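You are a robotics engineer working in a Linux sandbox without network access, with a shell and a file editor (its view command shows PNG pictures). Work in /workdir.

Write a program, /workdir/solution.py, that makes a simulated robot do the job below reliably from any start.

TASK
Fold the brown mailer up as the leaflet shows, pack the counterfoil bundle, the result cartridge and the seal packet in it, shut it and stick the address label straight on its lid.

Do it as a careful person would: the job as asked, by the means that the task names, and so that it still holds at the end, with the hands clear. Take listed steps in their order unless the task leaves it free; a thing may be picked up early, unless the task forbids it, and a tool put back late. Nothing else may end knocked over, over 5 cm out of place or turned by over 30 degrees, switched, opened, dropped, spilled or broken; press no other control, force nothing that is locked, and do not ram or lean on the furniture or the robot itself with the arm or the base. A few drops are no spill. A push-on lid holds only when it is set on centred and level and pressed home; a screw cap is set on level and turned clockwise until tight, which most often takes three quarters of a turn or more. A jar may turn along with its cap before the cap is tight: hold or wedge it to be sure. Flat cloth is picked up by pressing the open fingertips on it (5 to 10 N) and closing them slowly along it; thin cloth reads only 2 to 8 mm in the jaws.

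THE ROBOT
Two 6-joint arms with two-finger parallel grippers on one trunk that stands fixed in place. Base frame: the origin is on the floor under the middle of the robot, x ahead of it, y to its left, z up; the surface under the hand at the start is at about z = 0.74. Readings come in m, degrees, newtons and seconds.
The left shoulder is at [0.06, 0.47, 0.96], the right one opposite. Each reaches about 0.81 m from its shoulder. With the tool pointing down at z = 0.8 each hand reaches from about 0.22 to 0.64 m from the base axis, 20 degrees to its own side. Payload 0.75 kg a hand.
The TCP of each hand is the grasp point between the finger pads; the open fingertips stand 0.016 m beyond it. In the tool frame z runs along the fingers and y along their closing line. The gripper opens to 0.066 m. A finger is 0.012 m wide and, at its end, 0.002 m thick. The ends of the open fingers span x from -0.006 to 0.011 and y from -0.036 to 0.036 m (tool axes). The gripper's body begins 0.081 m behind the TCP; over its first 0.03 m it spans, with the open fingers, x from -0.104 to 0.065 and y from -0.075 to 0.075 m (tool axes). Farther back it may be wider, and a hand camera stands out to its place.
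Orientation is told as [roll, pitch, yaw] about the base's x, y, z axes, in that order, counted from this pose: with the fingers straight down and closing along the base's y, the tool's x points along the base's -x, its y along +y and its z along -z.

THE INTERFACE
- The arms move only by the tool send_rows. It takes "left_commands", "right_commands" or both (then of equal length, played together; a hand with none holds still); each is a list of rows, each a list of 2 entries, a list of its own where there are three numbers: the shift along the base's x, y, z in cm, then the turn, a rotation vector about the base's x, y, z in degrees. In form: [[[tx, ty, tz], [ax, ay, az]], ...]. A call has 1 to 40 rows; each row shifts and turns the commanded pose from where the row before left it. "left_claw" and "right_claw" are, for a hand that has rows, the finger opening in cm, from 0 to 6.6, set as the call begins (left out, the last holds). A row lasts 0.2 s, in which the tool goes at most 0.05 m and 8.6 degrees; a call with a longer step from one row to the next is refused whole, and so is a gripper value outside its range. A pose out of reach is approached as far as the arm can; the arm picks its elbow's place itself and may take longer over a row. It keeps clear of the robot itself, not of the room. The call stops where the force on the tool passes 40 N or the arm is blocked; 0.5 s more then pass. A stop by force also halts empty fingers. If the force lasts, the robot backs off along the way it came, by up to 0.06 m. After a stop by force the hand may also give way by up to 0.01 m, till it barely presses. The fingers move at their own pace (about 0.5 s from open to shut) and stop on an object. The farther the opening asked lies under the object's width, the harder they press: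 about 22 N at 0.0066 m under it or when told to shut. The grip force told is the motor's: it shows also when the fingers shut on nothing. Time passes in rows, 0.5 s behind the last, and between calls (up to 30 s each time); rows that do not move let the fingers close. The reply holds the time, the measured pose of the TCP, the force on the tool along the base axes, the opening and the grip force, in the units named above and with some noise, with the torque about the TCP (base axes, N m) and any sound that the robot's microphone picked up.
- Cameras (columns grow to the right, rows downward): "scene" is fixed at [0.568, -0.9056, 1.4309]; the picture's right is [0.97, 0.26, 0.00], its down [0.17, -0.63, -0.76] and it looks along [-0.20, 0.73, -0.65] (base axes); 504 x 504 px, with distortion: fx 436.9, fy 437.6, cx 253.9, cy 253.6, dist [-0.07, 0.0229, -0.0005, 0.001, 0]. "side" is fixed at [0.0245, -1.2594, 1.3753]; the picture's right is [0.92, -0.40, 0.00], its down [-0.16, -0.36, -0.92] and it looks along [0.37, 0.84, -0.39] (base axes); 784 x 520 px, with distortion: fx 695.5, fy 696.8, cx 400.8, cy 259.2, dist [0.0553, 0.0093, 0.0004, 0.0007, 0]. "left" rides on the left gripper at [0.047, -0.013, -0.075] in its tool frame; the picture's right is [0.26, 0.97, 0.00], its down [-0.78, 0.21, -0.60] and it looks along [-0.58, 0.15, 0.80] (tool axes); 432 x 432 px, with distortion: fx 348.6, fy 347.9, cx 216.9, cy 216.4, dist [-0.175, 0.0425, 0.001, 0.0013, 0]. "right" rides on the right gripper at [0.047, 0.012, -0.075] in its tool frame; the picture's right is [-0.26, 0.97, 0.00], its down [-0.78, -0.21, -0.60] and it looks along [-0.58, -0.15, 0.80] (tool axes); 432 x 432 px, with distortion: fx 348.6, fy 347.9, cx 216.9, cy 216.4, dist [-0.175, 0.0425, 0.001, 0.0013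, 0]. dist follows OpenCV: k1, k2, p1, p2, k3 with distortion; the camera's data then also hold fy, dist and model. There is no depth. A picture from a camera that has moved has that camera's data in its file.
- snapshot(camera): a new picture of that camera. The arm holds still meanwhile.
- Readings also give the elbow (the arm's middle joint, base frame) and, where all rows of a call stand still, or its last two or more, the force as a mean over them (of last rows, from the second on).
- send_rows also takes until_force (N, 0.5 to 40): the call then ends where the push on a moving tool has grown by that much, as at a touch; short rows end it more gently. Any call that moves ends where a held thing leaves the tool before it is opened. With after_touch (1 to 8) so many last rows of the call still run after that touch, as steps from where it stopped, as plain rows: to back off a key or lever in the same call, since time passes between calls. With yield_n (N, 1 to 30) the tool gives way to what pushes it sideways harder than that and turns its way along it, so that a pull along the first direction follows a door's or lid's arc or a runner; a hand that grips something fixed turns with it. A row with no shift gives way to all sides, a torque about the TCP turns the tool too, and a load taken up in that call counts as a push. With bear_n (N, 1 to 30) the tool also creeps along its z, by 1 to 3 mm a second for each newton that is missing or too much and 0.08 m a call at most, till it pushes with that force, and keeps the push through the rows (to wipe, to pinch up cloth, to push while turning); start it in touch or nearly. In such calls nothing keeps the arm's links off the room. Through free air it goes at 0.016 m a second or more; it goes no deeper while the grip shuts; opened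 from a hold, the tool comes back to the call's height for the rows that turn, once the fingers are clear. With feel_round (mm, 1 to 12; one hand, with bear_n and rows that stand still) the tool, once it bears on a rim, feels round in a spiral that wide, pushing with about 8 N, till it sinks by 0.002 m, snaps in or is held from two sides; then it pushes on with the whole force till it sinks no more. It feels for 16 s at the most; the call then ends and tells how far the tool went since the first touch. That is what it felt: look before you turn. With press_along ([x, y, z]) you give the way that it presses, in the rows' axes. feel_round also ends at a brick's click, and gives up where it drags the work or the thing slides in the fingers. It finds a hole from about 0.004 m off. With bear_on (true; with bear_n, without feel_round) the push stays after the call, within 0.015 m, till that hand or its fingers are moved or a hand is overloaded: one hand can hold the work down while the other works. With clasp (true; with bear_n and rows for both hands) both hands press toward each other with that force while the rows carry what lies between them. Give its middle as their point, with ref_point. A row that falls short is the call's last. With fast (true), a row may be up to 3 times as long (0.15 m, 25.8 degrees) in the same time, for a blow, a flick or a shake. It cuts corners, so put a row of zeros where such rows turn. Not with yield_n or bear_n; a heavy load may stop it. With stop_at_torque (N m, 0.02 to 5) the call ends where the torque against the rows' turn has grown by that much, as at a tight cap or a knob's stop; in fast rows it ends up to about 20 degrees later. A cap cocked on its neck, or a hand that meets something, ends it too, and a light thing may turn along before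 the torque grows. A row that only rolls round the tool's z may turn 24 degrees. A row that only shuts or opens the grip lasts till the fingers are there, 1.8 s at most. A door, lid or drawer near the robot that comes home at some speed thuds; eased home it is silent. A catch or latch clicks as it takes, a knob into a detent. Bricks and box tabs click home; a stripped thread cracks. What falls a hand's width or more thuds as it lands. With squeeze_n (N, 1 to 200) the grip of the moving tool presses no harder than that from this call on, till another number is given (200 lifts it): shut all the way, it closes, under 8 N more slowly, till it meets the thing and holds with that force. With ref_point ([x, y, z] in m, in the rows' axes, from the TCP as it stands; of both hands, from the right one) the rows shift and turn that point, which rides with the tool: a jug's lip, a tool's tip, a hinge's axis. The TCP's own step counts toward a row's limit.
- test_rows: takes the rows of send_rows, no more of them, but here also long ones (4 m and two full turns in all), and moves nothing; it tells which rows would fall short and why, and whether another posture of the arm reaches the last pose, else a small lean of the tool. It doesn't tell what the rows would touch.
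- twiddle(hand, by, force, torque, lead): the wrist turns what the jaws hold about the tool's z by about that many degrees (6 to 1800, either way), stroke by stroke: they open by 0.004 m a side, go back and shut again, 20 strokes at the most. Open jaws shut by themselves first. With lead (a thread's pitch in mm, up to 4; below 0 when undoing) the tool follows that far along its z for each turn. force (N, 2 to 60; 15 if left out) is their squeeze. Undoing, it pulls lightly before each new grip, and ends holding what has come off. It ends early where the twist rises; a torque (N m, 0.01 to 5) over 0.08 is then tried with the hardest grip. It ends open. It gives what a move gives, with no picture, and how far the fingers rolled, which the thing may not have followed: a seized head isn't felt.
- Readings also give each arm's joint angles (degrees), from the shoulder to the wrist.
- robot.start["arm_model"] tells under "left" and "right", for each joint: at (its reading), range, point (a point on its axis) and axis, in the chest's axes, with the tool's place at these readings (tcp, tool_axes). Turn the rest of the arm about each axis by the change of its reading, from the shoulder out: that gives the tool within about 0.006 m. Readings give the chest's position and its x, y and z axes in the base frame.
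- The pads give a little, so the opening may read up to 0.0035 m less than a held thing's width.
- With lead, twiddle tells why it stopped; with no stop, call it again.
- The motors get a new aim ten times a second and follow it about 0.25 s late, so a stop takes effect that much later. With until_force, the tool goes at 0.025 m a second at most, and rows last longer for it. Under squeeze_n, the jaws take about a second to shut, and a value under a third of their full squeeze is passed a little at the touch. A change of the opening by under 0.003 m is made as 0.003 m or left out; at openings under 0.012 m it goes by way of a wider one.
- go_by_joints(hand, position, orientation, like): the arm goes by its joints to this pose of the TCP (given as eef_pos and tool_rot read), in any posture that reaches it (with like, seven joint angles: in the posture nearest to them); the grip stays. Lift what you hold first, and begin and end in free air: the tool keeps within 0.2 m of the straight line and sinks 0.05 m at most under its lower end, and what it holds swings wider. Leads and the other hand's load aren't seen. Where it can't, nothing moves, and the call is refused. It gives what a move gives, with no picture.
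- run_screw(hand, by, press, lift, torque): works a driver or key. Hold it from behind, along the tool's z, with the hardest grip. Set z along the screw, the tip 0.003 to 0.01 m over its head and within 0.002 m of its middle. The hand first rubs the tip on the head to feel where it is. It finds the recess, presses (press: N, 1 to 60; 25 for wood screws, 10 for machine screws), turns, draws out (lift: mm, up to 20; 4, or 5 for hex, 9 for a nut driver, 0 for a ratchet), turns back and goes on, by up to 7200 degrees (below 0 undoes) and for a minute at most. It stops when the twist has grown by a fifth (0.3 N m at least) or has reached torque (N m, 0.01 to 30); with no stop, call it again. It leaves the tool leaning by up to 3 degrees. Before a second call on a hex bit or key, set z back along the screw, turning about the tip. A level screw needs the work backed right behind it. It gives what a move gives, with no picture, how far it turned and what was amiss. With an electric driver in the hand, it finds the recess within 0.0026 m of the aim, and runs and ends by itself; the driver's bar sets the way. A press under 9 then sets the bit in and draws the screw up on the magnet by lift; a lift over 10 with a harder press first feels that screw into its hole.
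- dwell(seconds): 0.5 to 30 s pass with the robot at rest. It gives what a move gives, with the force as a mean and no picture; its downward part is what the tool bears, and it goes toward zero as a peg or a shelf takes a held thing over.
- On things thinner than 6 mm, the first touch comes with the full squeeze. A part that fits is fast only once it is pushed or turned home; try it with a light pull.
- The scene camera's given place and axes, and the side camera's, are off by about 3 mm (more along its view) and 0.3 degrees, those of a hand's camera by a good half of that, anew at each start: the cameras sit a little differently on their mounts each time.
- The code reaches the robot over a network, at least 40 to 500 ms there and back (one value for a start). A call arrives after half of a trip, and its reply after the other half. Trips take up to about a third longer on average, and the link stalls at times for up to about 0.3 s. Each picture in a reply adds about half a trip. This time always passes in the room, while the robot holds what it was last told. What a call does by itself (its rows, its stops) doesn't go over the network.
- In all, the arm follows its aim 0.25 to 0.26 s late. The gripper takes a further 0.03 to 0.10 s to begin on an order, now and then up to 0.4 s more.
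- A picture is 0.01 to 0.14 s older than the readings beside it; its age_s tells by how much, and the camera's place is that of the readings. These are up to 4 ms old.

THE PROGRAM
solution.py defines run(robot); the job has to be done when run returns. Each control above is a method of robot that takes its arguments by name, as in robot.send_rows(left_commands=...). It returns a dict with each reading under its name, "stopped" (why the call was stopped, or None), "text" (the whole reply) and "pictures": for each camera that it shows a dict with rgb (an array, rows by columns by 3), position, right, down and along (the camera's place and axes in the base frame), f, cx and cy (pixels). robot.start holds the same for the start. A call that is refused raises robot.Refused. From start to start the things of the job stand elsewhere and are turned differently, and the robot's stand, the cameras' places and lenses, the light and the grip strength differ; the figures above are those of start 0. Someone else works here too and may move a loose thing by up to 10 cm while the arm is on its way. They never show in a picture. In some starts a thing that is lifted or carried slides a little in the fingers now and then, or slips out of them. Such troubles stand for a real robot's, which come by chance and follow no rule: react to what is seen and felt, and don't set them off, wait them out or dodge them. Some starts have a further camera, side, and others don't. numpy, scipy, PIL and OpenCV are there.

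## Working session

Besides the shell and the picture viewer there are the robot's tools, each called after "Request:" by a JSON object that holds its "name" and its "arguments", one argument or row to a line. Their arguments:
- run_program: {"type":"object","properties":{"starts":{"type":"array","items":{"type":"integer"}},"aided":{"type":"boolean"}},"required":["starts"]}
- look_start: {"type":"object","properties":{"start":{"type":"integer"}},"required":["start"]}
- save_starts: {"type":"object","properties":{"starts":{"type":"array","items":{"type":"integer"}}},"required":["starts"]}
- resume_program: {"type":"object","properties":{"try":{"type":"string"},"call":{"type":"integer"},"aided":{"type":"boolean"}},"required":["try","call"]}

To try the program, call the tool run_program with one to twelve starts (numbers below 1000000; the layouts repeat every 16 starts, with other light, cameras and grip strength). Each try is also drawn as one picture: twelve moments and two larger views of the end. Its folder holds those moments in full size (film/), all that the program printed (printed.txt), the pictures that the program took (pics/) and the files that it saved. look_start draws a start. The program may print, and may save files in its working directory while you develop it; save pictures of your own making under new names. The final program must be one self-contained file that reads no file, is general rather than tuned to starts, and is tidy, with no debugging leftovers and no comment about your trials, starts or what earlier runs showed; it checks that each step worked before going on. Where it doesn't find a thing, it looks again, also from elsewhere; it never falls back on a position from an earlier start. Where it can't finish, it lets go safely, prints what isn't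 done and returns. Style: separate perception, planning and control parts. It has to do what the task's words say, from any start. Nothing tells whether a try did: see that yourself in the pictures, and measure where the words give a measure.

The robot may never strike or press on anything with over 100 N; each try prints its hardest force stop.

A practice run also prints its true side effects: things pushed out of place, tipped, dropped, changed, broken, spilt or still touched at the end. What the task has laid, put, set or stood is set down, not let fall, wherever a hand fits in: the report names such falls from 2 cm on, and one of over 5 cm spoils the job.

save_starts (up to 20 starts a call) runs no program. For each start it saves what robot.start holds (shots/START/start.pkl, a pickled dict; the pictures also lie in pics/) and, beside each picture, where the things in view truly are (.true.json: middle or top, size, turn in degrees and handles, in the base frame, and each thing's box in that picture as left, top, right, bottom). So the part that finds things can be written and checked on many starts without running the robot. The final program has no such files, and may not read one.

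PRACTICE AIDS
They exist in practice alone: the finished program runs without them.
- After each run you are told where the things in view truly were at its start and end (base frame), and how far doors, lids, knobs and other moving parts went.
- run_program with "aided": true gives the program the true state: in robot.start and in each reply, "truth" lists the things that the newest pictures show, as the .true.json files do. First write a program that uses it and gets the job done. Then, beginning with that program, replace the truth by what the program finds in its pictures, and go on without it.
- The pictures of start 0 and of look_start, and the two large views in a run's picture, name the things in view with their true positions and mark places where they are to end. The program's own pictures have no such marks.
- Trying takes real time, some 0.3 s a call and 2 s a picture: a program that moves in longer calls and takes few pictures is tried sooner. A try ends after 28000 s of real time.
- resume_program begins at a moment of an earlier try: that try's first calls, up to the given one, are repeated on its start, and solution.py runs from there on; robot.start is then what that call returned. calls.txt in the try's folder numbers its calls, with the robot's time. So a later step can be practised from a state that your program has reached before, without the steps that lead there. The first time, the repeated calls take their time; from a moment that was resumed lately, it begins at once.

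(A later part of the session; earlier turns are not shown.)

Request:
{"name": "run_program", "arguments": {
  "starts": [36,40,45,46,32,33,39,54],
  "aided": true
}}

```text
start 36: the program ran to its end; ended at 114 s after 84 calls; force stops 0; side effects: none; picture: runs/085_start36/film.png
truly, at the start (base frame, m): brown mailer middle [0.382, 0.169, 0.741], turned -94.0 degrees; counterfoil bundle middle [0.297, 0.482, 0.748], turned -121.0 degrees; brown mailer inside top [0.385, 0.169, 0.743], turned -94.0 degrees; result cartridge middle [0.515, 0.362, 0.748], turned -143.0 degrees; seal packet middle [0.553, 0.475, 0.748], turned -101.0 degrees; address label middle [0.508, -0.284, 0.815], turned -94.0 degrees; brown mailer right front ear middle [0.292, 0.067, 0.741], turned to -0.0 degrees (shut 90.0, open 0.0); brown mailer right outer wall middle [0.373, 0.048, 0.741], turned to -0.0 degrees (shut 90.0, open 0.0); brown mailer right wall top middle [0.37, 0.012, 0.741], turned to -0.0 degrees (shut 90.0, open 0.0); brown mailer right inner wall middle [0.368, -0.022, 0.741], turned to -0.0 degrees (shut 90.0, open 0.0); brown mailer front wall middle [0.298, 0.175, 0.741], turned to 0.0 degrees (shut 90.0, open 0.0); brown mailer left inner wall middle [0.395, 0.36, 0.741], turned to -0.0 degrees (shut 90.0, open 0.0); brown mailer right back ear middle [0.456, 0.056, 0.741], turned to 0.0 degrees (shut 90.0, open 0.0); brown mailer left wall top middle [0.393, 0.325, 0.741], turned to -0.0 degrees (shut 90.0, open 0.0); brown mailer left outer wall middle [0.39, 0.29, 0.741], turned to -0.0 degrees (shut 90.0, open 0.0); brown mailer left front ear middle [0.307, 0.282, 0.741], turned to -0.0 degrees (shut 90.0, open 0.0)
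truly, at the end (base frame, m): brown mailer middle [0.382, 0.169, 0.741], turned -94.0 degrees; counterfoil bundle middle [0.297, 0.482, 0.748], turned -121.0 degrees; brown mailer inside top [0.385, 0.169, 0.743], turned -94.0 degrees; result cartridge middle [0.515, 0.362, 0.748], turned -143.0 degrees; seal packet middle [0.553, 0.475, 0.748], turned -101.0 degrees; address label middle [0.508, -0.284, 0.815], turned -94.0 degrees; brown mailer left wall top middle [0.393, 0.325, 0.741], turned to -0.0 degrees (shut 90.0, open 0.0); brown mailer left inner wall middle [0.395, 0.36, 0.741], turned to -0.0 degrees (shut 90.0, open 0.0); brown mailer left outer wall middle [0.39, 0.29, 0.741], turned to -0.0 degrees (shut 90.0, open 0.0); brown mailer left front ear middle [0.307, 0.282, 0.741], turned to -0.0 degrees (shut 90.0, open 0.0); brown mailer left back ear middle [0.471, 0.27, 0.741], turned to 0.0 degrees (shut 90.0, open 0.0); brown mailer front wall middle [0.298, 0.175, 0.741], turned to 0.0 degrees (shut 90.0, open 0.0); brown mailer left lid wing middle [0.554, 0.258, 0.741], turned to 0.0 degrees (shut 90.0, open 0.0); brown mailer back wall middle [0.465, 0.163, 0.741], turned to -0.0 degrees (shut 90.0, open 0.0); label feeder middle [0.553, -0.287, 0.777], turned -94.0 degrees; corner post middle [0.438, -0.464, 0.805], turned -83.0 degrees
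truly, parts that move: brown mailer right front ear turns from 90 (shut) to 0 (open) degrees: -0 at the start, -0 to -0 on the way, -0 at the end; brown mailer right outer wall turns from 90 (shut) to 0 (open) degrees: -0 at the start, -0 to -0 on the way, -0 at the end; brown mailer right wall top turns from 90 (shut) to 0 (open) degrees: -0 at the start, -0 to -0 on the way, -0 at the end; brown mailer right inner wall turns from 90 (shut) to 0 (open) degrees: -0 at the start, -0 to -0 on the way, -0 at the end; brown mailer front wall turns from 90 (shut) to 0 (open) degrees: 0 at the start, 0 to 0 on the way, 0 at the end; brown mailer left inner wall turns from 90 (shut) to 0 (open) degrees: -0 at the start, -0 to -0 on the way, -0 at the end; brown mailer right back ear turns from 90 (shut) to 0 (open) degrees: 0 at the start, 0 to 0 on the way, 0 at the end; brown mailer left wall top turns from 90 (shut) to 0 (open) degrees: -0 at the start, -0 to -0 on the way, -0 at the end

start 40: the program ran to its end; ended at 1165 s after 591 calls; force stops 0; side effects: none; picture: runs/085_start40/film.png
truly, at the start (base frame, m): brown mailer middle [0.336, -0.104, 0.741], turned -92.0 degrees; counterfoil bundle middle [0.583, 0.135, 0.748], turned 47.0 degrees; brown mailer inside top [0.34, -0.104, 0.743], turned -92.0 degrees; result cartridge middle [0.342, 0.187, 0.748], turned -136.0 degrees; seal packet middle [0.476, 0.134, 0.748], turned 42.0 degrees; address label middle [0.341, -0.48, 0.815], turned -67.0 degrees; brown mailer left inner wall middle [0.344, 0.088, 0.741], turned to -0.0 degrees (shut 90.0, open 0.0); brown mailer left wall top middle [0.343, 0.053, 0.741], turned to -0.0 degrees (shut 90.0, open 0.0); brown mailer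 left outer wall middle [0.341, 0.017, 0.741], turned to -0.0 degrees (shut 90.0, open 0.0); brown mailer right outer wall middle [0.331, -0.225, 0.741], turned to -0.0 degrees (shut 90.0, open 0.0); brown mailer right back ear middle [0.414, -0.215, 0.741], turned to 0.0 degrees (shut 90.0, open 0.0); brown mailer left front ear middle [0.258, 0.007, 0.741], turned to -0.0 degrees (shut 90.0, open 0.0); brown mailer left back ear middle [0.423, 0.0, 0.741], turned to 0.0 degrees (shut 90.0, open 0.0); brown mailer right wall top middle [0.329, -0.261, 0.741], turned to -0.0 degrees (shut 90.0, open 0.0); brown mailer back wall middle [0.42, -0.107, 0.741], turned to -0.0 degrees (shut 90.0, open 0.0); brown mailer right inner wall middle [0.328, -0.296, 0.741], turned to -0.0 degrees (shut 90.0, open 0.0)
truly, at the end (base frame, m): brown mailer middle [0.4, -0.003, 0.741], turned -71.0 degrees; counterfoil bundle middle [0.401, -0.004, 0.768], turned 19.0 degrees; brown mailer inside top [0.404, -0.002, 0.743], turned -71.0 degrees; result cartridge middle [0.391, 0.025, 0.751], turned 17.0 degrees; seal packet middle [0.411, -0.027, 0.751], turned 19.0 degrees; address label middle [0.413, -0.024, 0.806], turned -68.0 degrees; brown mailer lid middle [0.4, -0.003, 0.804], turned to 91.5 degrees (shut 90.0, open 0.0); brown mailer right wall top middle [0.428, -0.083, 0.806], turned to 93.2 degrees (shut 90.0, open 0.0); brown mailer front wall middle [0.351, -0.02, 0.774], turned to 89.2 degrees (shut 90.0, open 0.0); brown mailer tuck flap middle [0.354, -0.019, 0.773], turned to 88.1 degrees (shut 90.0, open 0.0); brown mailer left wall top middle [0.372, 0.077, 0.806], turned to 94.4 degrees (shut 90.0, open 0.0); brown mailer right lid wing middle [0.425, -0.07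, 0.781], turned to 103.1 degrees (shut 90.0, open 0.0); brown mailer right front ear middle [0.401, -0.093, 0.773], turned to 89.4 degrees (shut 90.0, open 0.0); brown mailer right inner wall middle [0.427, -0.08, 0.774], turned to 86.2 degrees (shut 90.0, open 0.0); brown mailer right outer wall middle [0.429, -0.087, 0.774], turned to 89.6 degrees (shut 90.0, open 0.0); brown mailer left lid wing middle [0.377, 0.066, 0.781], turned to 99.1 degrees (shut 90.0, open 0.0)
truly, parts that move: brown mailer left inner wall turns from 90 (shut) to 0 (open) degrees: -0 at the start, -0 to 110.9 on the way, 84.9 at the end; brown mailer left wall top turns from 90 (shut) to 0 (open) degrees: -0 at the start, -0.7 to 99.6 on the way, 94.4 at the end; brown mailer left outer wall turns from 90 (shut) to 0 (open) degrees: -0 at the start, -0.1 to 90.4 on the way, 89.6 at the end; brown mailer right outer wall turns from 90 (shut) to 0 (open) degrees: -0 at the start, -0 to 90.4 on the way, 89.6 at the end; brown mailer right back ear turns from 90 (shut) to 0 (open) degrees: 0 at the start, 0 to 172 on the way, 89.5 at the end; brown mailer left front ear turns from 90 (shut) to 0 (open) degrees: -0 at the start, -50.7 to 172 on the way, 89.5 at the end; brown mailer left back ear turns from 90 (shut) to 0 (open) degrees: 0 at the start, 0 to 172 on the way, 89.5 at the end; brown mailer right wall top turns from 90 (shut) to 0 (open) degrees: -0 at the start, -0.1 to 98.9 on the way, 93.2 at the end

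start 45: the program ran to its end; ended at 1053 s after 522 calls; force stops 0; side effects: none; picture: runs/085_start45/film.png
truly, at the start (base frame, m): brown mailer middle [0.42, -0.024, 0.741], turned 43.0 degrees; counterfoil bundle middle [0.442, 0.366, 0.748], turned -74.0 degrees; brown mailer inside top [0.418, -0.021, 0.743], turned 43.0 degrees; result cartridge middle [0.28, 0.377, 0.748], turned 41.0 degrees; seal packet middle [0.563, 0.278, 0.748], turned -127.0 degrees; address label middle [0.52, -0.289, 0.815], turned -53.0 degrees; brown mailer left back ear middle [0.285, -0.036, 0.741], turned to 0.0 degrees (shut 90.0, open 0.0); brown mailer left outer wall middle [0.332, -0.106, 0.741], turned to -0.0 degrees (shut 90.0, open 0.0); brown mailer left wall top middle [0.305, -0.13, 0.741], turned to -0.0 degrees (shut 90.0, open 0.0); brown mailer left inner wall middle [0.28, -0.154, 0.741], turned to -0.0 degrees (shut 90.0, open 0.0); brown mailer right lid wing middle [0.382, 0.167, 0.741], turned to 0.0 degrees (shut 90.0, open 0.0); brown mailer left lid wing middle [0.234, 0.03, 0.741], turned to 0.0 degrees (shut 90.0, open 0.0); brown mailer left front ear middle [0.398, -0.158, 0.741], turned to -0.0 degrees (shut 90.0, open 0.0); brown mailer back wall middle [0.363, 0.038, 0.741], turned to -0.0 degrees (shut 90.0, open 0.0); brown mailer right back ear middle [0.443, 0.11, 0.741], turned to 0.0 degrees (shut 90.0, open 0.0); brown mailer lid middle [0.307, 0.098, 0.741], turned to -0.0 degrees (shut 90.0, open 0.0)
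truly, at the end (base frame, m): brown mailer middle [0.392, 0.005, 0.741], turned -89.0 degrees; counterfoil bundle middle [0.396, 0.005, 0.768], turned -179.0 degrees; brown mailer inside top [0.396, 0.005, 0.743], turned -89.0 degrees; result cartridge middle [0.392, 0.034, 0.751], turned 178.0 degrees; seal packet middle [0.395, -0.021, 0.751], turned -179.0 degrees; address label middle [0.389, -0.013, 0.806], turned -89.0 degrees; brown mailer lid middle [0.392, 0.005, 0.804], turned to 91.5 degrees (shut 90.0, open 0.0); brown mailer right wall top middle [0.394, -0.08, 0.806], turned to 93.0 degrees (shut 90.0, open 0.0); brown mailer front wall middle [0.34, 0.004, 0.774], turned to 89.2 degrees (shut 90.0, open 0.0); brown mailer tuck flap middle [0.343, 0.004, 0.773], turned to 88.1 degrees (shut 90.0, open 0.0); brown mailer left wall top middle [0.39, 0.09, 0.806], turned to 94.0 degrees (shut 90.0, open 0.0); brown mailer right lid wing middle [0.395, -0.066, 0.781], turned to 103.2 degrees (shut 90.0, open 0.0); brown mailer right front ear middle [0.364, -0.081, 0.773], turned to 89.4 degrees (shut 90.0, open 0.0); brown mailer right inner wall middle [0.393, -0.076, 0.775], turned to 86.4 degrees (shut 90.0, open 0.0); brown mailer left lid wing middle [0.392, 0.078, 0.781], turned to 99.6 degrees (shut 90.0, open 0.0); brown mailer right outer wall middle [0.394, -0.083, 0.774], turned to 89.6 degrees (shut 90.0, open 0.0)
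truly, parts that move: brown mailer left back ear turns from 90 (shut) to 0 (open) degrees: 0 at the start, 0 to 172 on the way, 89.5 at the end; brown mailer left outer wall turns from 90 (shut) to 0 (open) degrees: -0 at the start, -0 to 90.4 on the way, 89.6 at the end; brown mailer left wall top turns from 90 (shut) to 0 (open) degrees: -0 at the start, -0.2 to 99.6 on the way, 94 at the end; brown mailer left inner wall turns from 90 (shut) to 0 (open) degrees: -0 at the start, -0 to 110.1 on the way, 85.3 at the end; brown mailer right lid wing turns from 90 (shut) to 0 (open) degrees: 0 at the start, 0 to 172 on the way, 103.2 at the end; brown mailer left lid wing turns from 90 (shut) to 0 (open) degrees: 0 at the start, 0 to 172 on the way, 99.6 at the end; brown mailer left front ear turns from 90 (shut) to 0 (open) degrees: -0 at the start, -50.2 to 172 on the way, 89.5 at the end; brown mailer back wall turns from 90 (shut) to 0 (open) degrees: -0 at the start, -0 to 91.2 on the way, 91.2 at the end

start 46: the program ran to its end; ended at 1072 s after 493 calls; force stops 0; side effects: none; picture: runs/085_start46/film.png
truly, at the start (base frame, m): brown mailer middle [0.337, 0.061, 0.741], turned -39.0 degrees; counterfoil bundle middle [0.278, 0.395, 0.748], turned -95.0 degrees; brown mailer inside top [0.34, 0.064, 0.743], turned -39.0 degrees; result cartridge middle [0.574, 0.463, 0.748], turned -122.0 degrees; seal packet middle [0.475, 0.476, 0.748], turned -88.0 degrees; address label middle [0.422, -0.224, 0.815], turned -111.0 degrees; brown mailer front wall middle [0.284, -0.003, 0.741], turned to 0.0 degrees (shut 90.0, open 0.0); brown mailer right front ear middle [0.368, -0.071, 0.741], turned to -0.0 degrees (shut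 90.0, open 0.0); brown mailer left front ear middle [0.202, 0.066, 0.741], turned to -0.0 degrees (shut 90.0, open 0.0); brown mailer right outer wall middle [0.43, -0.016, 0.741], turned to -0.0 degrees (shut 90.0, open 0.0); brown mailer left outer wall middle [0.244, 0.138, 0.741], turned to -0.0 degrees (shut 90.0, open 0.0); brown mailer back wall middle [0.391, 0.126, 0.741], turned to -0.0 degrees (shut 90.0, open 0.0); brown mailer right wall top middle [0.458, -0.039, 0.741], turned to -0.0 degrees (shut 90.0, open 0.0); brown mailer left lid wing middle [0.365, 0.254, 0.741], turned to 0.0 degrees (shut 90.0, open 0.0); brown mailer left wall top middle [0.216, 0.161, 0.741], turned to -0.0 degrees (shut 90.0, open 0.0); brown mailer right back ear middle [0.473, 0.057, 0.741], turned to 0.0 degrees (shut 90.0, open 0.0)
truly, at the end (base frame, m): brown mailer middle [0.406, 0.029, 0.741], turned -98.0 degrees; counterfoil bundle middle [0.411, 0.03, 0.768], turned 171.0 degrees; brown mailer inside top [0.409, 0.028, 0.743], turned -98.0 degrees; result cartridge middle [0.412, 0.055, 0.751], turned 170.0 degrees; seal packet middle [0.405, 0.002, 0.751], turned 172.0 degrees; address label middle [0.4, 0.011, 0.806], turned -95.0 degrees; brown mailer lid middle [0.406, 0.029, 0.804], turned to 91.5 degrees (shut 90.0, open 0.0); brown mailer right wall top middle [0.394, -0.056, 0.806], turned to 93.0 degrees (shut 90.0, open 0.0); brown mailer front wall middle [0.354, 0.036, 0.774], turned to 89.2 degrees (shut 90.0, open 0.0); brown mailer tuck flap middle [0.357, 0.035, 0.773], turned to 88.1 degrees (shut 90.0, open 0.0); label feeder middle [0.465, -0.241, 0.777], turned -111.0 degrees; brown mailer left wall top middle [0.417, 0.113, 0.806],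 turned to 93.3 degrees (shut 90.0, open 0.0); brown mailer right lid wing middle [0.397, -0.044, 0.781], turned to 100.0 degrees (shut 90.0, open 0.0); brown mailer right front ear middle [0.365, -0.052, 0.773], turned to 89.4 degrees (shut 90.0, open 0.0); brown mailer right inner wall middle [0.394, -0.052, 0.775], turned to 86.3 degrees (shut 90.0, open 0.0); brown mailer left lid wing middle [0.417, 0.099, 0.781], turned to 103.2 degrees (shut 90.0, open 0.0)
truly, parts that move: brown mailer front wall turns from 90 (shut) to 0 (open) degrees: 0 at the start, 0 to 149.9 on the way, 89.2 at the end; brown mailer right front ear turns from 90 (shut) to 0 (open) degrees: -0 at the start, -40.1 to 172 on the way, 89.4 at the end; brown mailer left front ear turns from 90 (shut) to 0 (open) degrees: -0 at the start, -40.1 to 172 on the way, 89.4 at the end; brown mailer right outer wall turns from 90 (shut) to 0 (open) degrees: -0 at the start, -0 to 90.4 on the way, 89.6 at the end; brown mailer left outer wall turns from 90 (shut) to 0 (open) degrees: -0 at the start, -0 to 90.4 on the way, 89.6 at the end; brown mailer back wall turns from 90 (shut) to 0 (open) degrees: -0 at the start, -0 to 91.2 on the way, 91.2 at the end; brown mailer right wall top turns from 90 (shut) to 0 (open) degrees: -0 at the start, -0.2 to 99.5 on the way, 93 at the end; brown mailer left lid wing turns from 90 (shut) to 0 (open) degrees: 0 at the start, 0 to 172 on the way, 103.2 at the end

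start 32: the program ran to its end; ended at 94 s after 64 calls; force stops 0; side effects: returns box right roll is still touched; returns box right inner is still touched; returns box left roll is still touched; picture: runs/085_start32/film.png
truly, at the start (base frame, m): brown mailer middle [0.419, -0.15, 0.741], turned -115.0 degrees; counterfoil bundle middle [0.543, 0.123, 0.748], turned 85.0 degrees; brown mailer inside top [0.422, -0.152, 0.743], turned -115.0 degrees; result cartridge middle [0.469, 0.241, 0.748], turned 87.0 degrees; seal packet middle [0.573, 0.299, 0.748], turned -179.0 degrees; address label middle [0.398, -0.409, 0.815], turned -85.0 degrees; brown mailer right outer wall middle [0.367, -0.259, 0.741], turned to -0.0 degrees (shut 90.0, open 0.0); brown mailer right front ear middle [0.298, -0.212, 0.741], turned to -0.0 degrees (shut 90.0, open 0.0); brown mailer right wall top middle [0.352, -0.292, 0.741], turned to -0.0 degrees (shut 90.0, open 0.0); brown mailer front wall middle [0.343, -0.114, 0.741], turned to 0.0 degrees (shut 90.0, open 0.0); brown mailer right back ear middle [0.447, -0.282, 0.741], turned to 0.0 degrees (shut 90.0, open 0.0); brown mailer right inner wall middle [0.337, -0.323, 0.741], turned to -0.0 degrees (shut 90.0, open 0.0); brown mailer back wall middle [0.495, -0.186, 0.741], turned to -0.0 degrees (shut 90.0, open 0.0); label feeder middle [0.443, -0.405, 0.777], turned -85.0 degrees; brown mailer left front ear middle [0.39, -0.017, 0.741], turned to -0.0 degrees (shut 90.0, open 0.0); brown mailer left inner wall middle [0.501, 0.024, 0.741], turned to -0.0 degrees (shut 90.0, open 0.0)
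truly, at the end (base frame, m): brown mailer middle [0.419, -0.15, 0.742], turned -115.0 degrees; counterfoil bundle middle [0.553, 0.212, 0.748], turned 90.0 degrees; brown mailer inside top [0.422, -0.152, 0.743], turned -115.0 degrees; result cartridge middle [0.465, 0.287, 0.748], turned 150.0 degrees; seal packet middle [0.573, 0.299, 0.748], turned -179.0 degrees; address label middle [0.398, -0.409, 0.815], turned -85.0 degrees; brown mailer left wall top middle [0.486, -0.008, 0.741], turned to 0.0 degrees (shut 90.0, open 0.0); brown mailer right wall top middle [0.352, -0.292, 0.741], turned to -0.2 degrees (shut 90.0, open 0.0); brown mailer left inner wall middle [0.501, 0.023, 0.741], turned to 0.0 degrees (shut 90.0, open 0.0); brown mailer right outer wall middle [0.367, -0.259, 0.742], turned to -0.0 degrees (shut 90.0, open 0.0); brown mailer right inner wall middle [0.337, -0.323, 0.741], turned to 0.2 degrees (shut 90.0, open 0.0); brown mailer left outer wall middle [0.47, -0.04, 0.741], turned to -0.0 degrees (shut 90.0, open 0.0); brown mailer right back ear middle [0.447, -0.282, 0.742], turned to 0.0 degrees (shut 90.0, open 0.0); brown mailer left back ear middle [0.539, -0.088, 0.742], turned to 0.0 degrees (shut 90.0, open 0.0); brown mailer left front ear middle [0.39, -0.017, 0.742], turned to -0.0 degrees (shut 90.0, open 0.0); brown mailer right front ear middle [0.298, -0.212, 0.742], turned to 0.0 degrees (shut 90.0, open 0.0)
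truly, parts that move: brown mailer right outer wall turns from 90 (shut) to 0 (open) degrees: -0 at the start, -0 to -0 on the way, -0 at the end; brown mailer right front ear turns from 90 (shut) to 0 (open) degrees: -0 at the start, -0 to -0 on the way, 0 at the end; brown mailer right wall top turns from 90 (shut) to 0 (open) degrees: -0 at the start, -0.2 to -0 on the way, -0.2 at the end; brown mailer front wall turns from 90 (shut) to 0 (open) degrees: 0 at the start, 0 to 0 on the way, 0 at the end; brown mailer right back ear turns from 90 (shut) to 0 (open) degrees: 0 at the start, 0 to 0 on the way, 0 at the end; brown mailer right inner wall turns from 90 (shut) to 0 (open) degrees: -0 at the start, -0 to 0.2 on the way, 0.2 at the end; brown mailer back wall turns from 90 (shut) to 0 (open) degrees: -0 at the start, -0 to -0 on the way, -0 at the end; brown mailer left front ear turns from 90 (shut) to 0 (open) degrees: -0 at the start, -0 to -0 on the way, -0 at the end

start 33: the program ran to its end; ended at 1139 s after 530 calls; force stops 0; side effects: none; picture: runs/085_start33/film.png
truly, at the start (base frame, m): brown mailer middle [0.339, -0.114, 0.741], turned -98.0 degrees; counterfoil bundle middle [0.519, 0.205, 0.748], turned 155.0 degrees; brown mailer inside top [0.343, -0.115, 0.743], turned -98.0 degrees; result cartridge middle [0.379, 0.19, 0.748], turned -8.0 degrees; seal packet middle [0.498, 0.073, 0.748], turned 111.0 degrees; address label middle [0.29, -0.432, 0.815], turned -108.0 degrees; brown mailer left inner wall middle [0.366, 0.076, 0.741], turned to -0.0 degrees (shut 90.0, open 0.0); brown mailer left wall top middle [0.361, 0.041, 0.741], turned to -0.0 degrees (shut 90.0, open 0.0); brown mailer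 left outer wall middle [0.356, 0.006, 0.741], turned to -0.0 degrees (shut 90.0, open 0.0); brown mailer left front ear middle [0.273, 0.004, 0.741], turned to -0.0 degrees (shut 90.0, open 0.0); brown mailer right outer wall middle [0.321, -0.234, 0.741], turned to -0.0 degrees (shut 90.0, open 0.0); brown mailer right back ear middle [0.405, -0.232, 0.741], turned to 0.0 degrees (shut 90.0, open 0.0); brown mailer right wall top middle [0.316, -0.269, 0.741], turned to -0.0 degrees (shut 90.0, open 0.0); brown mailer left back ear middle [0.436, -0.02, 0.741], turned to 0.0 degrees (shut 90.0, open 0.0); brown mailer back wall middle [0.422, -0.126, 0.741], turned to -0.0 degrees (shut 90.0, open 0.0); brown mailer right inner wall middle [0.311, -0.304, 0.741], turned to -0.0 degrees (shut 90.0, open 0.0)
truly, at the end (base frame, m): brown mailer middle [0.389, 0.002, 0.741], turned -53.0 degrees; counterfoil bundle middle [0.392, 0.006, 0.768], turned 38.0 degrees; brown mailer inside top [0.393, 0.005, 0.743], turned -53.0 degrees; result cartridge middle [0.372, 0.027, 0.751], turned -146.0 degrees; seal packet middle [0.407, -0.017, 0.751], turned -143.0 degrees; address label middle [0.402, -0.012, 0.806], turned -56.0 degrees; brown mailer lid middle [0.39, 0.003, 0.804], turned to 91.5 degrees (shut 90.0, open 0.0); brown mailer right wall top middle [0.441, -0.065, 0.806], turned to 92.2 degrees (shut 90.0, open 0.0); brown mailer front wall middle [0.348, -0.029, 0.774], turned to 89.2 degrees (shut 90.0, open 0.0); brown mailer tuck flap middle [0.35, -0.027, 0.773], turned to 88.1 degrees (shut 90.0, open 0.0); brown mailer left wall top middle [0.338, 0.07, 0.806], turned to 94.7 degrees (shut 90.0, open 0.0); brown mailer right lid wing middle [0.434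, -0.054, 0.781], turned to 103.2 degrees (shut 90.0, open 0.0); brown mailer right front ear middle [0.418, -0.083, 0.773], turned to 89.4 degrees (shut 90.0, open 0.0); brown mailer right inner wall middle [0.439, -0.062, 0.775], turned to 87.1 degrees (shut 90.0, open 0.0); brown mailer left lid wing middle [0.347, 0.061, 0.781], turned to 100.0 degrees (shut 90.0, open 0.0); brown mailer right outer wall middle [0.443, -0.068, 0.774], turned to 89.6 degrees (shut 90.0, open 0.0)
truly, parts that move: brown mailer left inner wall turns from 90 (shut) to 0 (open) degrees: -0 at the start, -0 to 110.5 on the way, 84.7 at the end; brown mailer left wall top turns from 90 (shut) to 0 (open) degrees: -0 at the start, -0.2 to 99.6 on the way, 94.7 at the end; brown mailer left outer wall turns from 90 (shut) to 0 (open) degrees: -0 at the start, -0 to 90.4 on the way, 89.6 at the end; brown mailer left front ear turns from 90 (shut) to 0 (open) degrees: -0 at the start, -48.8 to 172 on the way, 89.5 at the end; brown mailer right outer wall turns from 90 (shut) to 0 (open) degrees: -0 at the start, -0 to 90.4 on the way, 89.6 at the end; brown mailer right back ear turns from 90 (shut) to 0 (open) degrees: 0 at the start, 0 to 172 on the way, 89.5 at the end; brown mailer right wall top turns from 90 (shut) to 0 (open) degrees: -0 at the start, -0.1 to 99.6 on the way, 92.2 at the end; brown mailer left back ear turns from 90 (shut) to 0 (open) degrees: 0 at the start, 0 to 172 on the way, 89.5 at the end

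start 39: the program ran to its end; ended at 992 s after 519 calls; force stops 0; side effects: none; picture: runs/085_start39/film.png
truly, at the start (base frame, m): brown mailer middle [0.285, -0.081, 0.741], turned -120.0 degrees; counterfoil bundle middle [0.581, 0.312, 0.748], turned -168.0 degrees; brown mailer inside top [0.289, -0.083, 0.743], turned -120.0 degrees; result cartridge middle [0.469, 0.177, 0.748], turned -51.0 degrees; seal packet middle [0.589, 0.18, 0.748], turned 136.0 degrees; address label middle [0.233, -0.364, 0.815], turned -125.0 degrees; mailer leaflet middle [0.649, -0.404, 0.873], turned -101.0 degrees; brown mailer left inner wall middle [0.382, 0.085, 0.741], turned to -0.0 degrees (shut 90.0, open 0.0); brown mailer left wall top middle [0.364, 0.055, 0.741], turned to -0.0 degrees (shut 90.0, open 0.0); brown mailer left front ear middle [0.268, 0.054, 0.741], turned to -0.0 degrees (shut 90.0, open 0.0); brown mailer left outer wall middle [0.346, 0.024, 0.741], turned to -0.0 degrees (shut 90.0, open 0.0); printed panel middle [0.399, -0.7, 0.803], turned -98.0 degrees; label feeder middle [0.271, -0.39, 0.777], turned -125.0 degrees; printed panel middle [0.363, -0.695, 0.803], turned -98.0 degrees; window panel middle [0.328, -0.69, 0.803], turned -98.0 degrees; brown mailer left back ear middle [0.411, -0.03, 0.741], turned to 0.0 degrees (shut 90.0, open 0.0)
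truly, at the end (base frame, m): brown mailer middle [0.385, 0.004, 0.741], turned -52.0 degrees; counterfoil bundle middle [0.386, 0.005, 0.768], turned -141.0 degrees; brown mailer inside top [0.388, 0.006, 0.743], turned -52.0 degrees; result cartridge middle [0.368, 0.028, 0.751], turned 35.0 degrees; seal packet middle [0.404, -0.014, 0.751], turned -142.0 degrees; address label middle [0.399, -0.011, 0.806], turned -56.0 degrees; brown mailer lid middle [0.385, 0.004, 0.804], turned to 91.5 degrees (shut 90.0, open 0.0); brown mailer right wall top middle [0.437, -0.063, 0.806], turned to 94.0 degrees (shut 90.0, open 0.0); brown mailer front wall middle [0.344, -0.028, 0.774], turned to 89.2 degrees (shut 90.0, open 0.0); brown mailer tuck flap middle [0.346, -0.026, 0.773], turned to 88.1 degrees (shut 90.0, open 0.0); brown mailer left wall top middle [0.332, 0.071, 0.806], turned to 94.0 degrees (shut 90.0, open 0.0); brown mailer right lid wing middle [0.43, -0.052, 0.781], turned to 103.2 degrees (shut 90.0, open 0.0); brown mailer right front ear middle [0.414, -0.081, 0.773], turned to 89.5 degrees (shut 90.0, open 0.0); brown mailer right inner wall middle [0.435, -0.06, 0.774], turned to 85.4 degrees (shut 90.0, open 0.0); brown mailer right outer wall middle [0.439, -0.066, 0.774], turned to 89.6 degrees (shut 90.0, open 0.0); brown mailer left lid wing middle [0.341, 0.063, 0.781], turned to 99.1 degrees (shut 90.0, open 0.0)
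truly, parts that move: brown mailer left inner wall turns from 90 (shut) to 0 (open) degrees: -0 at the start, -0 to 111.3 on the way, 85.3 at the end; brown mailer left wall top turns from 90 (shut) to 0 (open) degrees: -0 at the start, -0.1 to 99.4 on the way, 94 at the end; brown mailer left front ear turns from 90 (shut) to 0 (open) degrees: -0 at the start, -23.3 to 172 on the way, 89.5 at the end; brown mailer left outer wall turns from 90 (shut) to 0 (open) degrees: -0 at the start, -0.1 to 90.4 on the way, 89.6 at the end; brown mailer left back ear turns from 90 (shut) to 0 (open) degrees: 0 at the start, 0 to 172 on the way, 89.5 at the end; brown mailer right back ear turns from 90 (shut) to 0 (open) degrees: 0 at the start, -0.1 to 172 on the way, 89.5 at the end; brown mailer right lid wing turns from 90 (shut) to 0 (open) degrees: 0 at the start, 0 to 172 on the way, 103.2 at the end; brown mailer right inner wall turns from 90 (shut) to 0 (open) degrees: -0 at the start, -0 to 111.3 on the way, 85.4 at the end

start 54: the program ran to its end; ended at 1221 s after 569 calls; force stops 0; side effects: none; picture: runs/085_start54/film.png
truly, at the start (base frame, m): brown mailer middle [0.324, -0.209, 0.741], turned -112.0 degrees; counterfoil bundle middle [0.336, 0.127, 0.748], turned 67.0 degrees; brown mailer inside top [0.328, -0.21, 0.743], turned -112.0 degrees; result cartridge middle [0.465, 0.159, 0.748], turned -58.0 degrees; seal packet middle [0.5, -0.058, 0.748], turned 157.0 degrees; address label middle [0.385, -0.461, 0.815], turned -103.0 degrees; brown mailer left front ear middle [0.287, -0.078, 0.741], turned to -0.0 degrees (shut 90.0, open 0.0); brown mailer left inner wall middle [0.395, -0.03, 0.741], turned to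 -0.0 degrees (shut 90.0, open 0.0); brown mailer left wall top middle [0.382, -0.063, 0.741], turned to -0.0 degrees (shut 90.0, open 0.0); brown mailer left outer wall middle [0.369, -0.096, 0.741], turned to -0.0 degrees (shut 90.0, open 0.0); label feeder middle [0.429, -0.471, 0.777], turned -103.0 degrees; brown mailer front wall middle [0.247, -0.178, 0.741], turned to 0.0 degrees (shut 90.0, open 0.0); brown mailer left back ear middle [0.441, -0.139, 0.741], turned to 0.0 degrees (shut 90.0, open 0.0); brown mailer right lid wing middle [0.442, -0.363, 0.741], turned to 0.0 degrees (shut 90.0, open 0.0); brown mailer right back ear middle [0.362, -0.339, 0.741], turned to 0.0 degrees (shut 90.0, open 0.0); brown mailer lid middle [0.479, -0.27, 0.741], turned to -0.0 degrees (shut 90.0, open 0.0)
truly, at the end (base frame, m): brown mailer middle [0.388, -0.003, 0.741], turned -72.0 degrees; counterfoil bundle middle [0.394, -0.004, 0.768], turned 18.0 degrees; brown mailer inside top [0.391, -0.002, 0.743], turned -72.0 degrees; result cartridge middle [0.381, 0.023, 0.751], turned 15.0 degrees; seal packet middle [0.4, -0.03, 0.751], turned -162.0 degrees; address label middle [0.393, -0.019, 0.806], turned -76.0 degrees; brown mailer lid middle [0.388, -0.003, 0.804], turned to 91.5 degrees (shut 90.0, open 0.0); brown mailer right wall top middle [0.414, -0.084, 0.806], turned to 93.7 degrees (shut 90.0, open 0.0); brown mailer front wall middle [0.338, -0.019, 0.774], turned to 89.2 degrees (shut 90.0, open 0.0); brown mailer tuck flap middle [0.341, -0.018, 0.773], turned to 88.1 degrees (shut 90.0, open 0.0); brown mailer left wall top middle [0.361, 0.078, 0.806], turned to 94.2 degrees (shut 90.0, open 0.0); brown mailer right lid wing middle [0.412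, -0.07, 0.781], turned to 103.1 degrees (shut 90.0, open 0.0); brown mailer right front ear middle [0.387, -0.093, 0.773], turned to 89.4 degrees (shut 90.0, open 0.0); brown mailer right inner wall middle [0.413, -0.08, 0.774], turned to 85.7 degrees (shut 90.0, open 0.0); brown mailer left lid wing middle [0.366, 0.067, 0.781], turned to 100.2 degrees (shut 90.0, open 0.0); brown mailer right outer wall middle [0.416, -0.087, 0.774], turned to 89.6 degrees (shut 90.0, open 0.0)
truly, parts that move: brown mailer left front ear turns from 90 (shut) to 0 (open) degrees: -0 at the start, -23.7 to 172 on the way, 89.5 at the end; brown mailer left inner wall turns from 90 (shut) to 0 (open) degrees: -0 at the start, -0 to 109.7 on the way, 85.2 at the end; brown mailer left wall top turns from 90 (shut) to 0 (open) degrees: -0 at the start, -0.1 to 99.6 on the way, 94.2 at the end; brown mailer left outer wall turns from 90 (shut) to 0 (open) degrees: -0 at the start, -0 to 90.4 on the way, 89.6 at the end; brown mailer front wall turns from 90 (shut) to 0 (open) degrees: 0 at the start, -0.4 to 145 on the way, 89.2 at the end; brown mailer left back ear turns from 90 (shut) to 0 (open) degrees: 0 at the start, 0 to 172 on the way, 89.5 at the end; brown mailer right lid wing turns from 90 (shut) to 0 (open) degrees: 0 at the start, 0 to 172 on the way, 103.1 at the end; brown mailer right back ear turns from 90 (shut) to 0 (open) degrees: 0 at the start, 0 to 172 on the way, 89.5 at the end
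```

```bash
cd /workdir; cat st; W=170 ./st 085_start36 make_room | tail -40; echo; W=170 ./st 085_start32 make_room | tail -50
```

```text
#!/bin/bash
# st RUN from-stage [to-stage] : changed lines of these stages
awk "/== $2/,/== ${3:-zzz}/" /workdir/runs/$1*/log.txt | grep -v -e '| $' -e ' rise ' -e ' locate ' | sed -E 's/ top=([0-9.]+) d=([0-9.]+) w=.*/ t\1 d\2/; s/ LID=[0-9]+//' | cut -c1-${W:-140}
== make_room at call 0
3 look_round |L -106,-112,263 e0,0,-1 F-3,-4,-3 w66 |R 458,-74,264 e1,-1,1 F-4,4,1 w66 | box=-169,382,-4 cb=-482,297,8,-31,0 rc=-362,515,8,-53,0 sp=-475,553,8,-11,0 al=28
   .. find_thing ('result', '-366,522,37')
   .. find_thing ('seal p', None)
   .. find_thing ('counte', '-486,302,59')
   .. fit_label [2.2, 3.1, np.float64(0.9)]
   .. find_thing ('seal p', None)
   .. find_thing ('seal p', None)
   .. find_thing ('seal p', None)
   .. find_thing ('seal p', None)
   .. find_thing ('seal p', None)
   .. find_thing ('seal p', None)
   .. find_thing ('seal p', None)
   .. find_thing ('seal p', None)
   .. find_thing ('seal p', None)
   .. find_thing ('seal p', None)
   .. find_thing ('seal p', None)
EXC Failure('the seal packet is not to be found') [('f', 2321), ('make_room', 2163), ('insist', 1281), ('survey', 2326), ('survey', 2152), ('<genexpr>', 2153), ('search',

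== make_room at call 0
3 look_round |L -331,-312,263 e0,-2,0 F1,6,0 w66 |R 180,-73,264 e1,-1,0 F-5,2,0 w66 | box=150,419,-25 cb=-123,543,8,175,0 rc=-241,469,8,177,0 sp=-299,573,8,-89,0 al=409,3
   .. find_thing ('result', '-245,468,87')
   .. find_thing ('seal p', '-303,571,0')
   .. find_thing ('counte', '-124,539,84')
   .. fit_label [0.1, 1.1, np.float64(-0.2)]
shift [-3.4 -3.4  0. ] [15] blank 147,416,-25 things ['-245,468,87', '-303,571,0', '-124,539,84'] label 405,396,5 route ['0,402,0', '0,372,0']
33 travel |R 310,96,190 e0,0,1 F-4,4,1 w66 | box=147,416,-25
   .. find_thing ('result', '-243,467,87')
   .. find_thing ('result', '-243,466,87')
41 put_down |L -415,-145,32 e-1,-1,0 F0,7,-4 w43 | rc=-288,462,36,-120,0
   .. slide_in_grip 1.5
43 put_down |L -415,-142,4 e-1,0,1 F0,-5,4 w43 | rc=-287,465,9,-120,0
   .. find_thing ('counte', '-125,541,85')
   .. find_thing ('counte', '-125,541,84')
52 take |L -299,-5,-1 e1,-3,-5 F-2,-13,2 w44 | cb=-123,541,8,174,0
53 put_down |L -381,-30,33 e-1,-1,1 F0,8,-5 w44 | cb=-208,553,41,180,1
   .. slide_in_grip -4.0
55 put_down |L -384,-31,2 e0,0,-1 F0,2,2 w44 | cb=-212,553,10,180,0
56 release |L -384,-32,1 e0,-1,-2 F0,-5,1 w52 | cb=-212,553,8,180,0
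== set_out at call 57
61  SEE ag0.92 err 0.4,1.0,-0.2 
   !! ['left hand out of reach, approached as far as the arm can: row 3 (row 3: joint 2 at its end (1 is at the should']
   !! Stopped ('a move fell short',) ['set_out', 'slide_to', 'drag_pressed', 'move', 'send']
EXC Stopped('a move fell short') [('f', 2321), ('set_out', 2171), ('slide_to', 1419), ('drag_pressed', 1391), ('move', 1201), ('send', 1186)]
```

```bash
cd /workdir && cat src/3b_things.py src/7_pack.py; ls runs/085_start36/pics | head -60 | tr '\n' ' '; tail -8 runs/085_start32/log.txt | cut -c1-400
```

```text
# --------------------------------------------------------------------------------------------
# Perception: the things to pack, the label and the bare bench
# --------------------------------------------------------------------------------------------

def grid_about(centre, reach, cell):
    steps = np.arange(-reach, reach, cell)
    return np.stack(np.meshgrid(centre[0] + steps, centre[1] + steps), -1)


def colour_mask(thing, view):
    tint = view.tint / norm(thing.tint)
    share = tint @ unit(thing.tint)
    coloured = ((share > .5) & (share < 2.5) & (share > .85 * norm(tint))
                & (view.light > thing.least_light * np.percentile(view.light, 80)))
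    return cv2.morphologyEx(np.uint8(coloured), cv2.MORPH_OPEN, np.ones((2, 2)))


def sight_thing(thing, view, grid, floor):
    """The patches of a thing's colour and size in a picture: the pose of each, and its misfit."""
    width, length, height = thing.size
    cell = grid[0, 1, 0] - grid[0, 0, 0]
    seen = view.from_above(colour_mask(thing, view), at_height(grid, floor + height)) > .5
    disc = cv2.getStructuringElement(cv2.MORPH_ELLIPSE, (int(24 / cell) | 1,) * 2)
    count, patches = cv2.connectedComponents(cv2.morphologyEx(np.uint8(seen), cv2.MORPH_CLOSE, disc))
    areas = np.bincount(patches[seen], minlength=count) * cell**2 / (length * width)
    eye, found = view.pose.p, []
    for k in np.flatnonzero((areas > .15) & (areas < 2)):
        as_top = cv2.convexHull(np.float32(grid[seen & (patches == k)]))[:, 0]
        as_bottom = as_top + (as_top - eye[:2]) * height / (eye[2] - floor - height)
        area, footprint = cv2.intersectConvexConvex(as_top, np.float32(as_bottom))
        if area > .6 * length * width:
            corners = cv2.boxPoints(cv2.minAreaRect(footprint))
            across, along = sorted(np.diff(corners[:3], axis=0), key=norm)
            found.append((Pose.flat(*corners.mean(0), angle_of(*across), floor),
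                          abs(norm(along) - length) + abs(norm(across) - width)
                          + 40 * (1 - area / norm(along) / norm(across))))
    return found


def find_thing(thing, views, near=None, floor=0):
    """The pose of a thing's underside, where the pictures best agree on it; or None."""
    grid = grid_about((0, 450), 750, 2) if near is None else grid_about(near, 190, 1)
    found = [(pose, 26 - off) for view in views
             for pose, off in sight_thing(thing, view, grid, floor) if off < 22]

    def support(pair):
        return pair[1] + sum(merit for pose, merit in found if norm(pose.p - pair[0].p) < 25)

    return max(found, key=support)[0] if found else None


def slide_in_grip(thing, view, pose):
    """By how much a held thing lies ahead of where it should, seen by its end; None if unsure."""
    _, length, height = thing.size
    grid = np.stack(np.meshgrid(np.arange(-8, 9), np.arange(-25, 25, .5) - length / 2), -1)
    seen = view.from_above(colour_mask(thing, view), pose.outer(at_height(grid, height))).mean(1) > .5
    return seen.argmax() / 2 - 25 if seen.any() and not seen[0] else None


def mean_under(image, outline, yaw):
    """For each cell of the map, an image's mean within an outline that is laid there."""
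    shape = np.zeros((61, 61), np.float32)
    cv2.fillPoly(shape, [np.int32(outline @ turn(-yaw * Z)[:2, :2] / MAP_CELL + 30.5)], 1)
    return cv2.filter2D(image, -1, shape / shape.sum(), borderType=cv2.BORDER_CONSTANT)


def find_label(views):
    """The label's rough pose, as a light patch on the feeder's dark top; or None."""
    beside = mirrored([(57, 100), (57, -4), (33, -4), (33, 43)])
    yaws, total = np.arange(0, 360, 5), 0
    for view in views:
        blue = cv2.morphologyEx(view.rgb[..., 2], cv2.MORPH_CLOSE, np.ones((5, 5)))
        level = view.from_above(blue / np.median(blue[view.lit]), at_height(MAP, FEEDER_HEIGHT))
        light = np.float32(np.interp(level, (.6, 1.4), (-1, 1)))
        dark = np.float32(np.interp(level, (.15, .3, .7, .95), (0, 1, 1, -1)))
        total += np.array([np.maximum(0, np.minimum(mean_under(light, .85 * LABEL, yaw),
                                                    mean_under(dark, beside, yaw)))**2 for yaw in yaws])
    k, row, column = np.unravel_index(total.argmax(), total.shape)
    return Pose.flat(*MAP[row, column], yaws[k], FEEDER_HEIGHT) if total.max() > .3 else None


def fit_label(views, pose):
    """Moves the label within its plane onto its edges in close pictures; None if it is not there."""
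    points, ways = along_edges(at_height(LABEL, 0), 2.5)
    images = [np.log(30 + cv2.morphologyEx(view.rgb[..., 2], cv2.MORPH_CLOSE, np.ones((11, 11))))
              for view in views]
    for reach in (24, 14, 8, 4):
        def pixels(change):
            return [view.pixels((pose * Pose.flat(*change)).outer(points)) for view in views]

        normals = [view.normals(pose.outer(points), ways @ pose.R.T) for view in views]
        edges = [steepest_fall(*parts, reach) for parts in zip(images, pixels(ZERO), normals)]
        found, fall = (np.concatenate(part) for part in zip(*edges))

        def misfit(change):
            return ((np.vstack(pixels(change)) - found) * np.vstack(normals)).sum(1) * (fall > .012)

        change, off, _ = robust_fit(misfit, ZERO, reach / 8, restraint=.01)
        pose = pose * Pose.flat(*change)
    return pose if np.mean((fall > .012) & (abs(off) < 2.5)) > .5 else None


def bare_bench(views, covered):
    """The cells of the map that are seen to be bench top, or that only loose things cover."""
    bare = np.zeros_like(covered)
    for view in views:
        plain = gaussian_gradient_magnitude(np.log(view.light), 1) < .022
        plain &= view.lit & (norm(cv2.blur(view.tint, (3, 3))) < .12)
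        count, patches = cv2.connectedComponents(cv2.erode(np.uint8(plain), np.ones((3, 3))))
        pixels = view.pixels(at_height(MAP, 0))
        seen = map_coordinates(patches, [pixels[..., 1], pixels[..., 0]], order=0) * ~covered
        beside = np.bincount(seen[maximum_filter(covered, 13)], minlength=count) > 40
        bare |= (seen > 0) & beside[seen] & (MAP[..., 1] > PLATFORM[:, 1].max())
    bare = maximum_filter(cv2.erode(np.uint8(bare), np.ones((3, 3))), 5) > 0
    if not bare.any():
        raise Failure('the bench top is not to be seen')
    bare |= covered & cells_within(cv2.convexHull(np.float32(MAP[bare]))[:, 0])
    return cv2.morphologyEx(np.uint8(bare), cv2.MORPH_CLOSE, np.ones((7, 7))) > 0




class Packer(Worker):
    """Carries the three things out of the way, and into the box."""

    def reach_for(self, thing, carry):
        """Comes down on a thing and follows it by eye; False if it lies elsewhere."""
        hand, arm = carry.hand, self.rig.arms[carry.hand]
        self.stand_by(OTHER[hand])
        if norm(arm.aim.p - carry.over_start(75).p) > 130:
            way = [arm.lifted(aim, 95) for aim in (arm.aim, *carry.round_the_lid()[::-1])]
            self.travel(hand, [aim for aim in way if arm.posture(aim) is not None])
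        for height in (75, 30):
            self.travel(hand, [carry.over_start(height)], FULL_OPENING)
            seen = self.things[thing] = find_thing(thing, [self.rig.view(hand)], carry.start.p)
            if seen and abs(wrapped(seen.yaw - carry.start.yaw)) > 90:
                seen *= HALF_TURN
            if not seen or norm(carry.start.change_to(seen)) > 20:
                return False
            carry.start = seen
        return True

    def take(self, thing, carry):
        self.rig.move({carry.hand: [carry.over_start(0).shifted(20 * Z), carry.over_start(0)]},
                      min(FULL_OPENING, thing.size[0] + 22), step=8)
        self.rig.grip([carry.hand], 0, rest=3, squeeze_n=GENTLE_GRIP)
        return self.holds(carry.hand, thing)

    def put_down(self, thing, carry):
        hand = carry.hand
        self.rig.move({hand: carry.path()}, step=18, twist=6, rest=1)
        held = self.rig.arms[hand].tips * carry.grip.inverse()
        put = carry.put.shifted(-(slide_in_grip(thing, self.rig.view(hand), held) or 0) * carry.goal.R[:, 1])
        if carry.box:
            beside, over = Aim(carry.box.outer((130 * SIDE[hand], 0, 82)), put.R), put.shifted((82 - put.p[2]) * Z)
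            self.rig.move({hand: [beside, over, over, put.shifted(12 * Z)]}, step=16)
        self.rig.move({hand: put.shifted(-Z)}, step=5, rest=1)
        self.things[thing] = carry.goal

    def holds(self, hand, thing):
        return abs(self.rig.arms[hand].opening - thing.size[0]) < 7

    def lower(self, thing, hand):
        """Brings a thing that is still held straight down till it rests."""
        if self.holds(hand, thing):
            aim = self.aim(hand)
            self.go(hand, aim.shifted((4 - aim.p[2]) * Z), step=5, until_force=12)

    def release(self, thing, hand):
        arm = self.rig.arms[hand]
        self.rig.grip([hand], min(FULL_OPENING, max(thing.size[0], arm.opening) + 7), squeeze_n=200)
        self.go(hand, [self.aim(hand).shifted(20 * Z), self.above(hand, 85)], step=12)

    def carry(self, thing, carry):
        """Moves a thing as planned; False if it was not found there or not caught."""
        if not self.reach_for(thing, carry):
            return False
        caught = self.take(thing, carry)
        if caught:
            self.things[thing] = None
            try:
                self.put_down(thing, carry)
            except Stopped:
                self.lower(thing, carry.hand)
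                raise
        self.release(thing, carry.hand)
        return caught

    def search(self, thing):
        """Where a thing was last seen or, if it is lost, where it shows now."""
        views = []
        for (x, y), spin, hand in product(((300, 400), (230, 540), (400, 520), (330, 290), (130, 470)), (60,), SIDE):
            look = looking_at(hand, vec(SIDE[hand] * x, y, 0), hand_axes(hand, 0, 0, spin), 330)
            if not self.things[thing] and self.rig.arms[hand].trouble([look], self.obstacles()) < 2:
                self.stand_by(OTHER[hand])
                self.travel(hand, [self.above(hand, 170).within(self.place), look], FULL_OPENING)
                views.append(self.rig.view(hand))
                self.things[thing] = find_thing(thing, views)
        self.things[thing] = self.things[thing] or find_thing(thing, [self.rig.view('scene')])
        if not self.things[thing]:
            raise Failure(f'the {thing.name} is not to be found')
        return self.things[thing]

    def park(self, thing):
        """Sets a thing down beside the work, where it can be taken for packing."""
        pose, box, arms = self.search(thing), self.plan.work_place, self.rig.arms
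        lying = {other: pose for other, pose in self.things.items() if pose}
        now, later = self.obstacles(), mailer_rims({'back wall': 90}, box)
        for spot in self.plan.parking_spots(thing, lying):
            if (norm(pose.change_to(spot)) > 20 and Carry.easiest(arms, later, spot, box * SLOTS[thing], box)
                    and (carry := Carry.easiest(arms, now, pose, spot))):
                return self.carry(thing, carry)
        raise Failure(f'there is no room for the {thing.name}')

    def lies_in_box(self, thing):
        self.stand_by('left')
        self.go('right', [self.aside('right'), looking_at('right', vec(5, 5, 20), hand_axes('right', 0, -30, 180), 205)],
                FULL_OPENING, rest=1)
        view = self.rig.view('right')
        self.go('right', self.aside('right'))
        inside = self.place.outer(at_height(grid_about((0, 0), 78, 1)[30:-30], 25))
        return view.from_above(colour_mask(thing, view), inside).sum() > 300

    def pack(self, thing):
        if not self.things[thing] and self.lies_in_box(thing):
            return True
        self.locate()
        carry = Carry.easiest(self.rig.arms, self.obstacles(), self.search(thing),
                              self.place * SLOTS[thing], self.place)
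        if not carry:
            self.park(thing)
        elif self.carry(thing, carry):
            self.things[thing] = None
            return self.lies_in_box(thing)
        return False
000_left.json 000_left.png 000_right.json 000_right.png 000_scene.json 000_scene.png 000_side.json 000_side.png 004_left.json 004_left.png 005_right.json 005_right.png 008_left.json 008_left.png 009_right.json 009_right.png 011_left.json 011_left.png 013_right.json 013_right.png 015_left.json 015_left.png 016_right.json 016_right.png 018_left.json 018_left.png 019_right.json 019_right.png 022_left.json 022_left.png 023_right.json 023_right.png 025_left.json 025_left.png 026_right.json 026_right.png 029_left.json 029_left.png 030_right.json 030_right.png 031_scene.json 031_scene.png 035_right.json 035_right.png 038_right.json 038_right.png 044_left.json 044_left.png 050_right.json 050_right.png 056_left.json 056_left.png 062_right.json 062_right.png 068_left.json 068_left.png 074_right.json 074_right.png 080_left.json 080_left.png 58 rise |L -385,-31,125 e-1,0,0 F-1,1,-4 w52 |R 161,83,126 e-1,-2,1 F0,0,-5 w66 | 
59 locate |L -326,-143,123 e0,-1,1 F1,7,-1 w66 |R 160,84,122 e-2,-1,0 F-1,1,3 w66 | 
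61  SEE ag0.92 err 0.4,1.0,-0.2 
62 drag_presse |L -149,14,13 e0,-2,-1 F-3,-10,4 w13 |R 152,15,13 e1,0,-1 F0,2,2 w12 | 
63 drag_presse |L -150,15,6 e-1,-2,2 F1,7,10 w12 |R 153,13,5 e3,-2,1 F3,0,21 w12 | 
   !! ['left hand out of reach, approached as far as the arm can: row 3 (row 3: joint 2 at its end (1 is at the should']
   !! Stopped ('a move fell short',) ['set_out', 'slide_to', 'drag_pressed', 'move', 'send']
EXC Stopped('a move fell short') [('f', 2321), ('set_out', 2171), ('slide_to', 1419), ('drag_pressed', 1391), ('move', 1201), ('send', 1186)]
```

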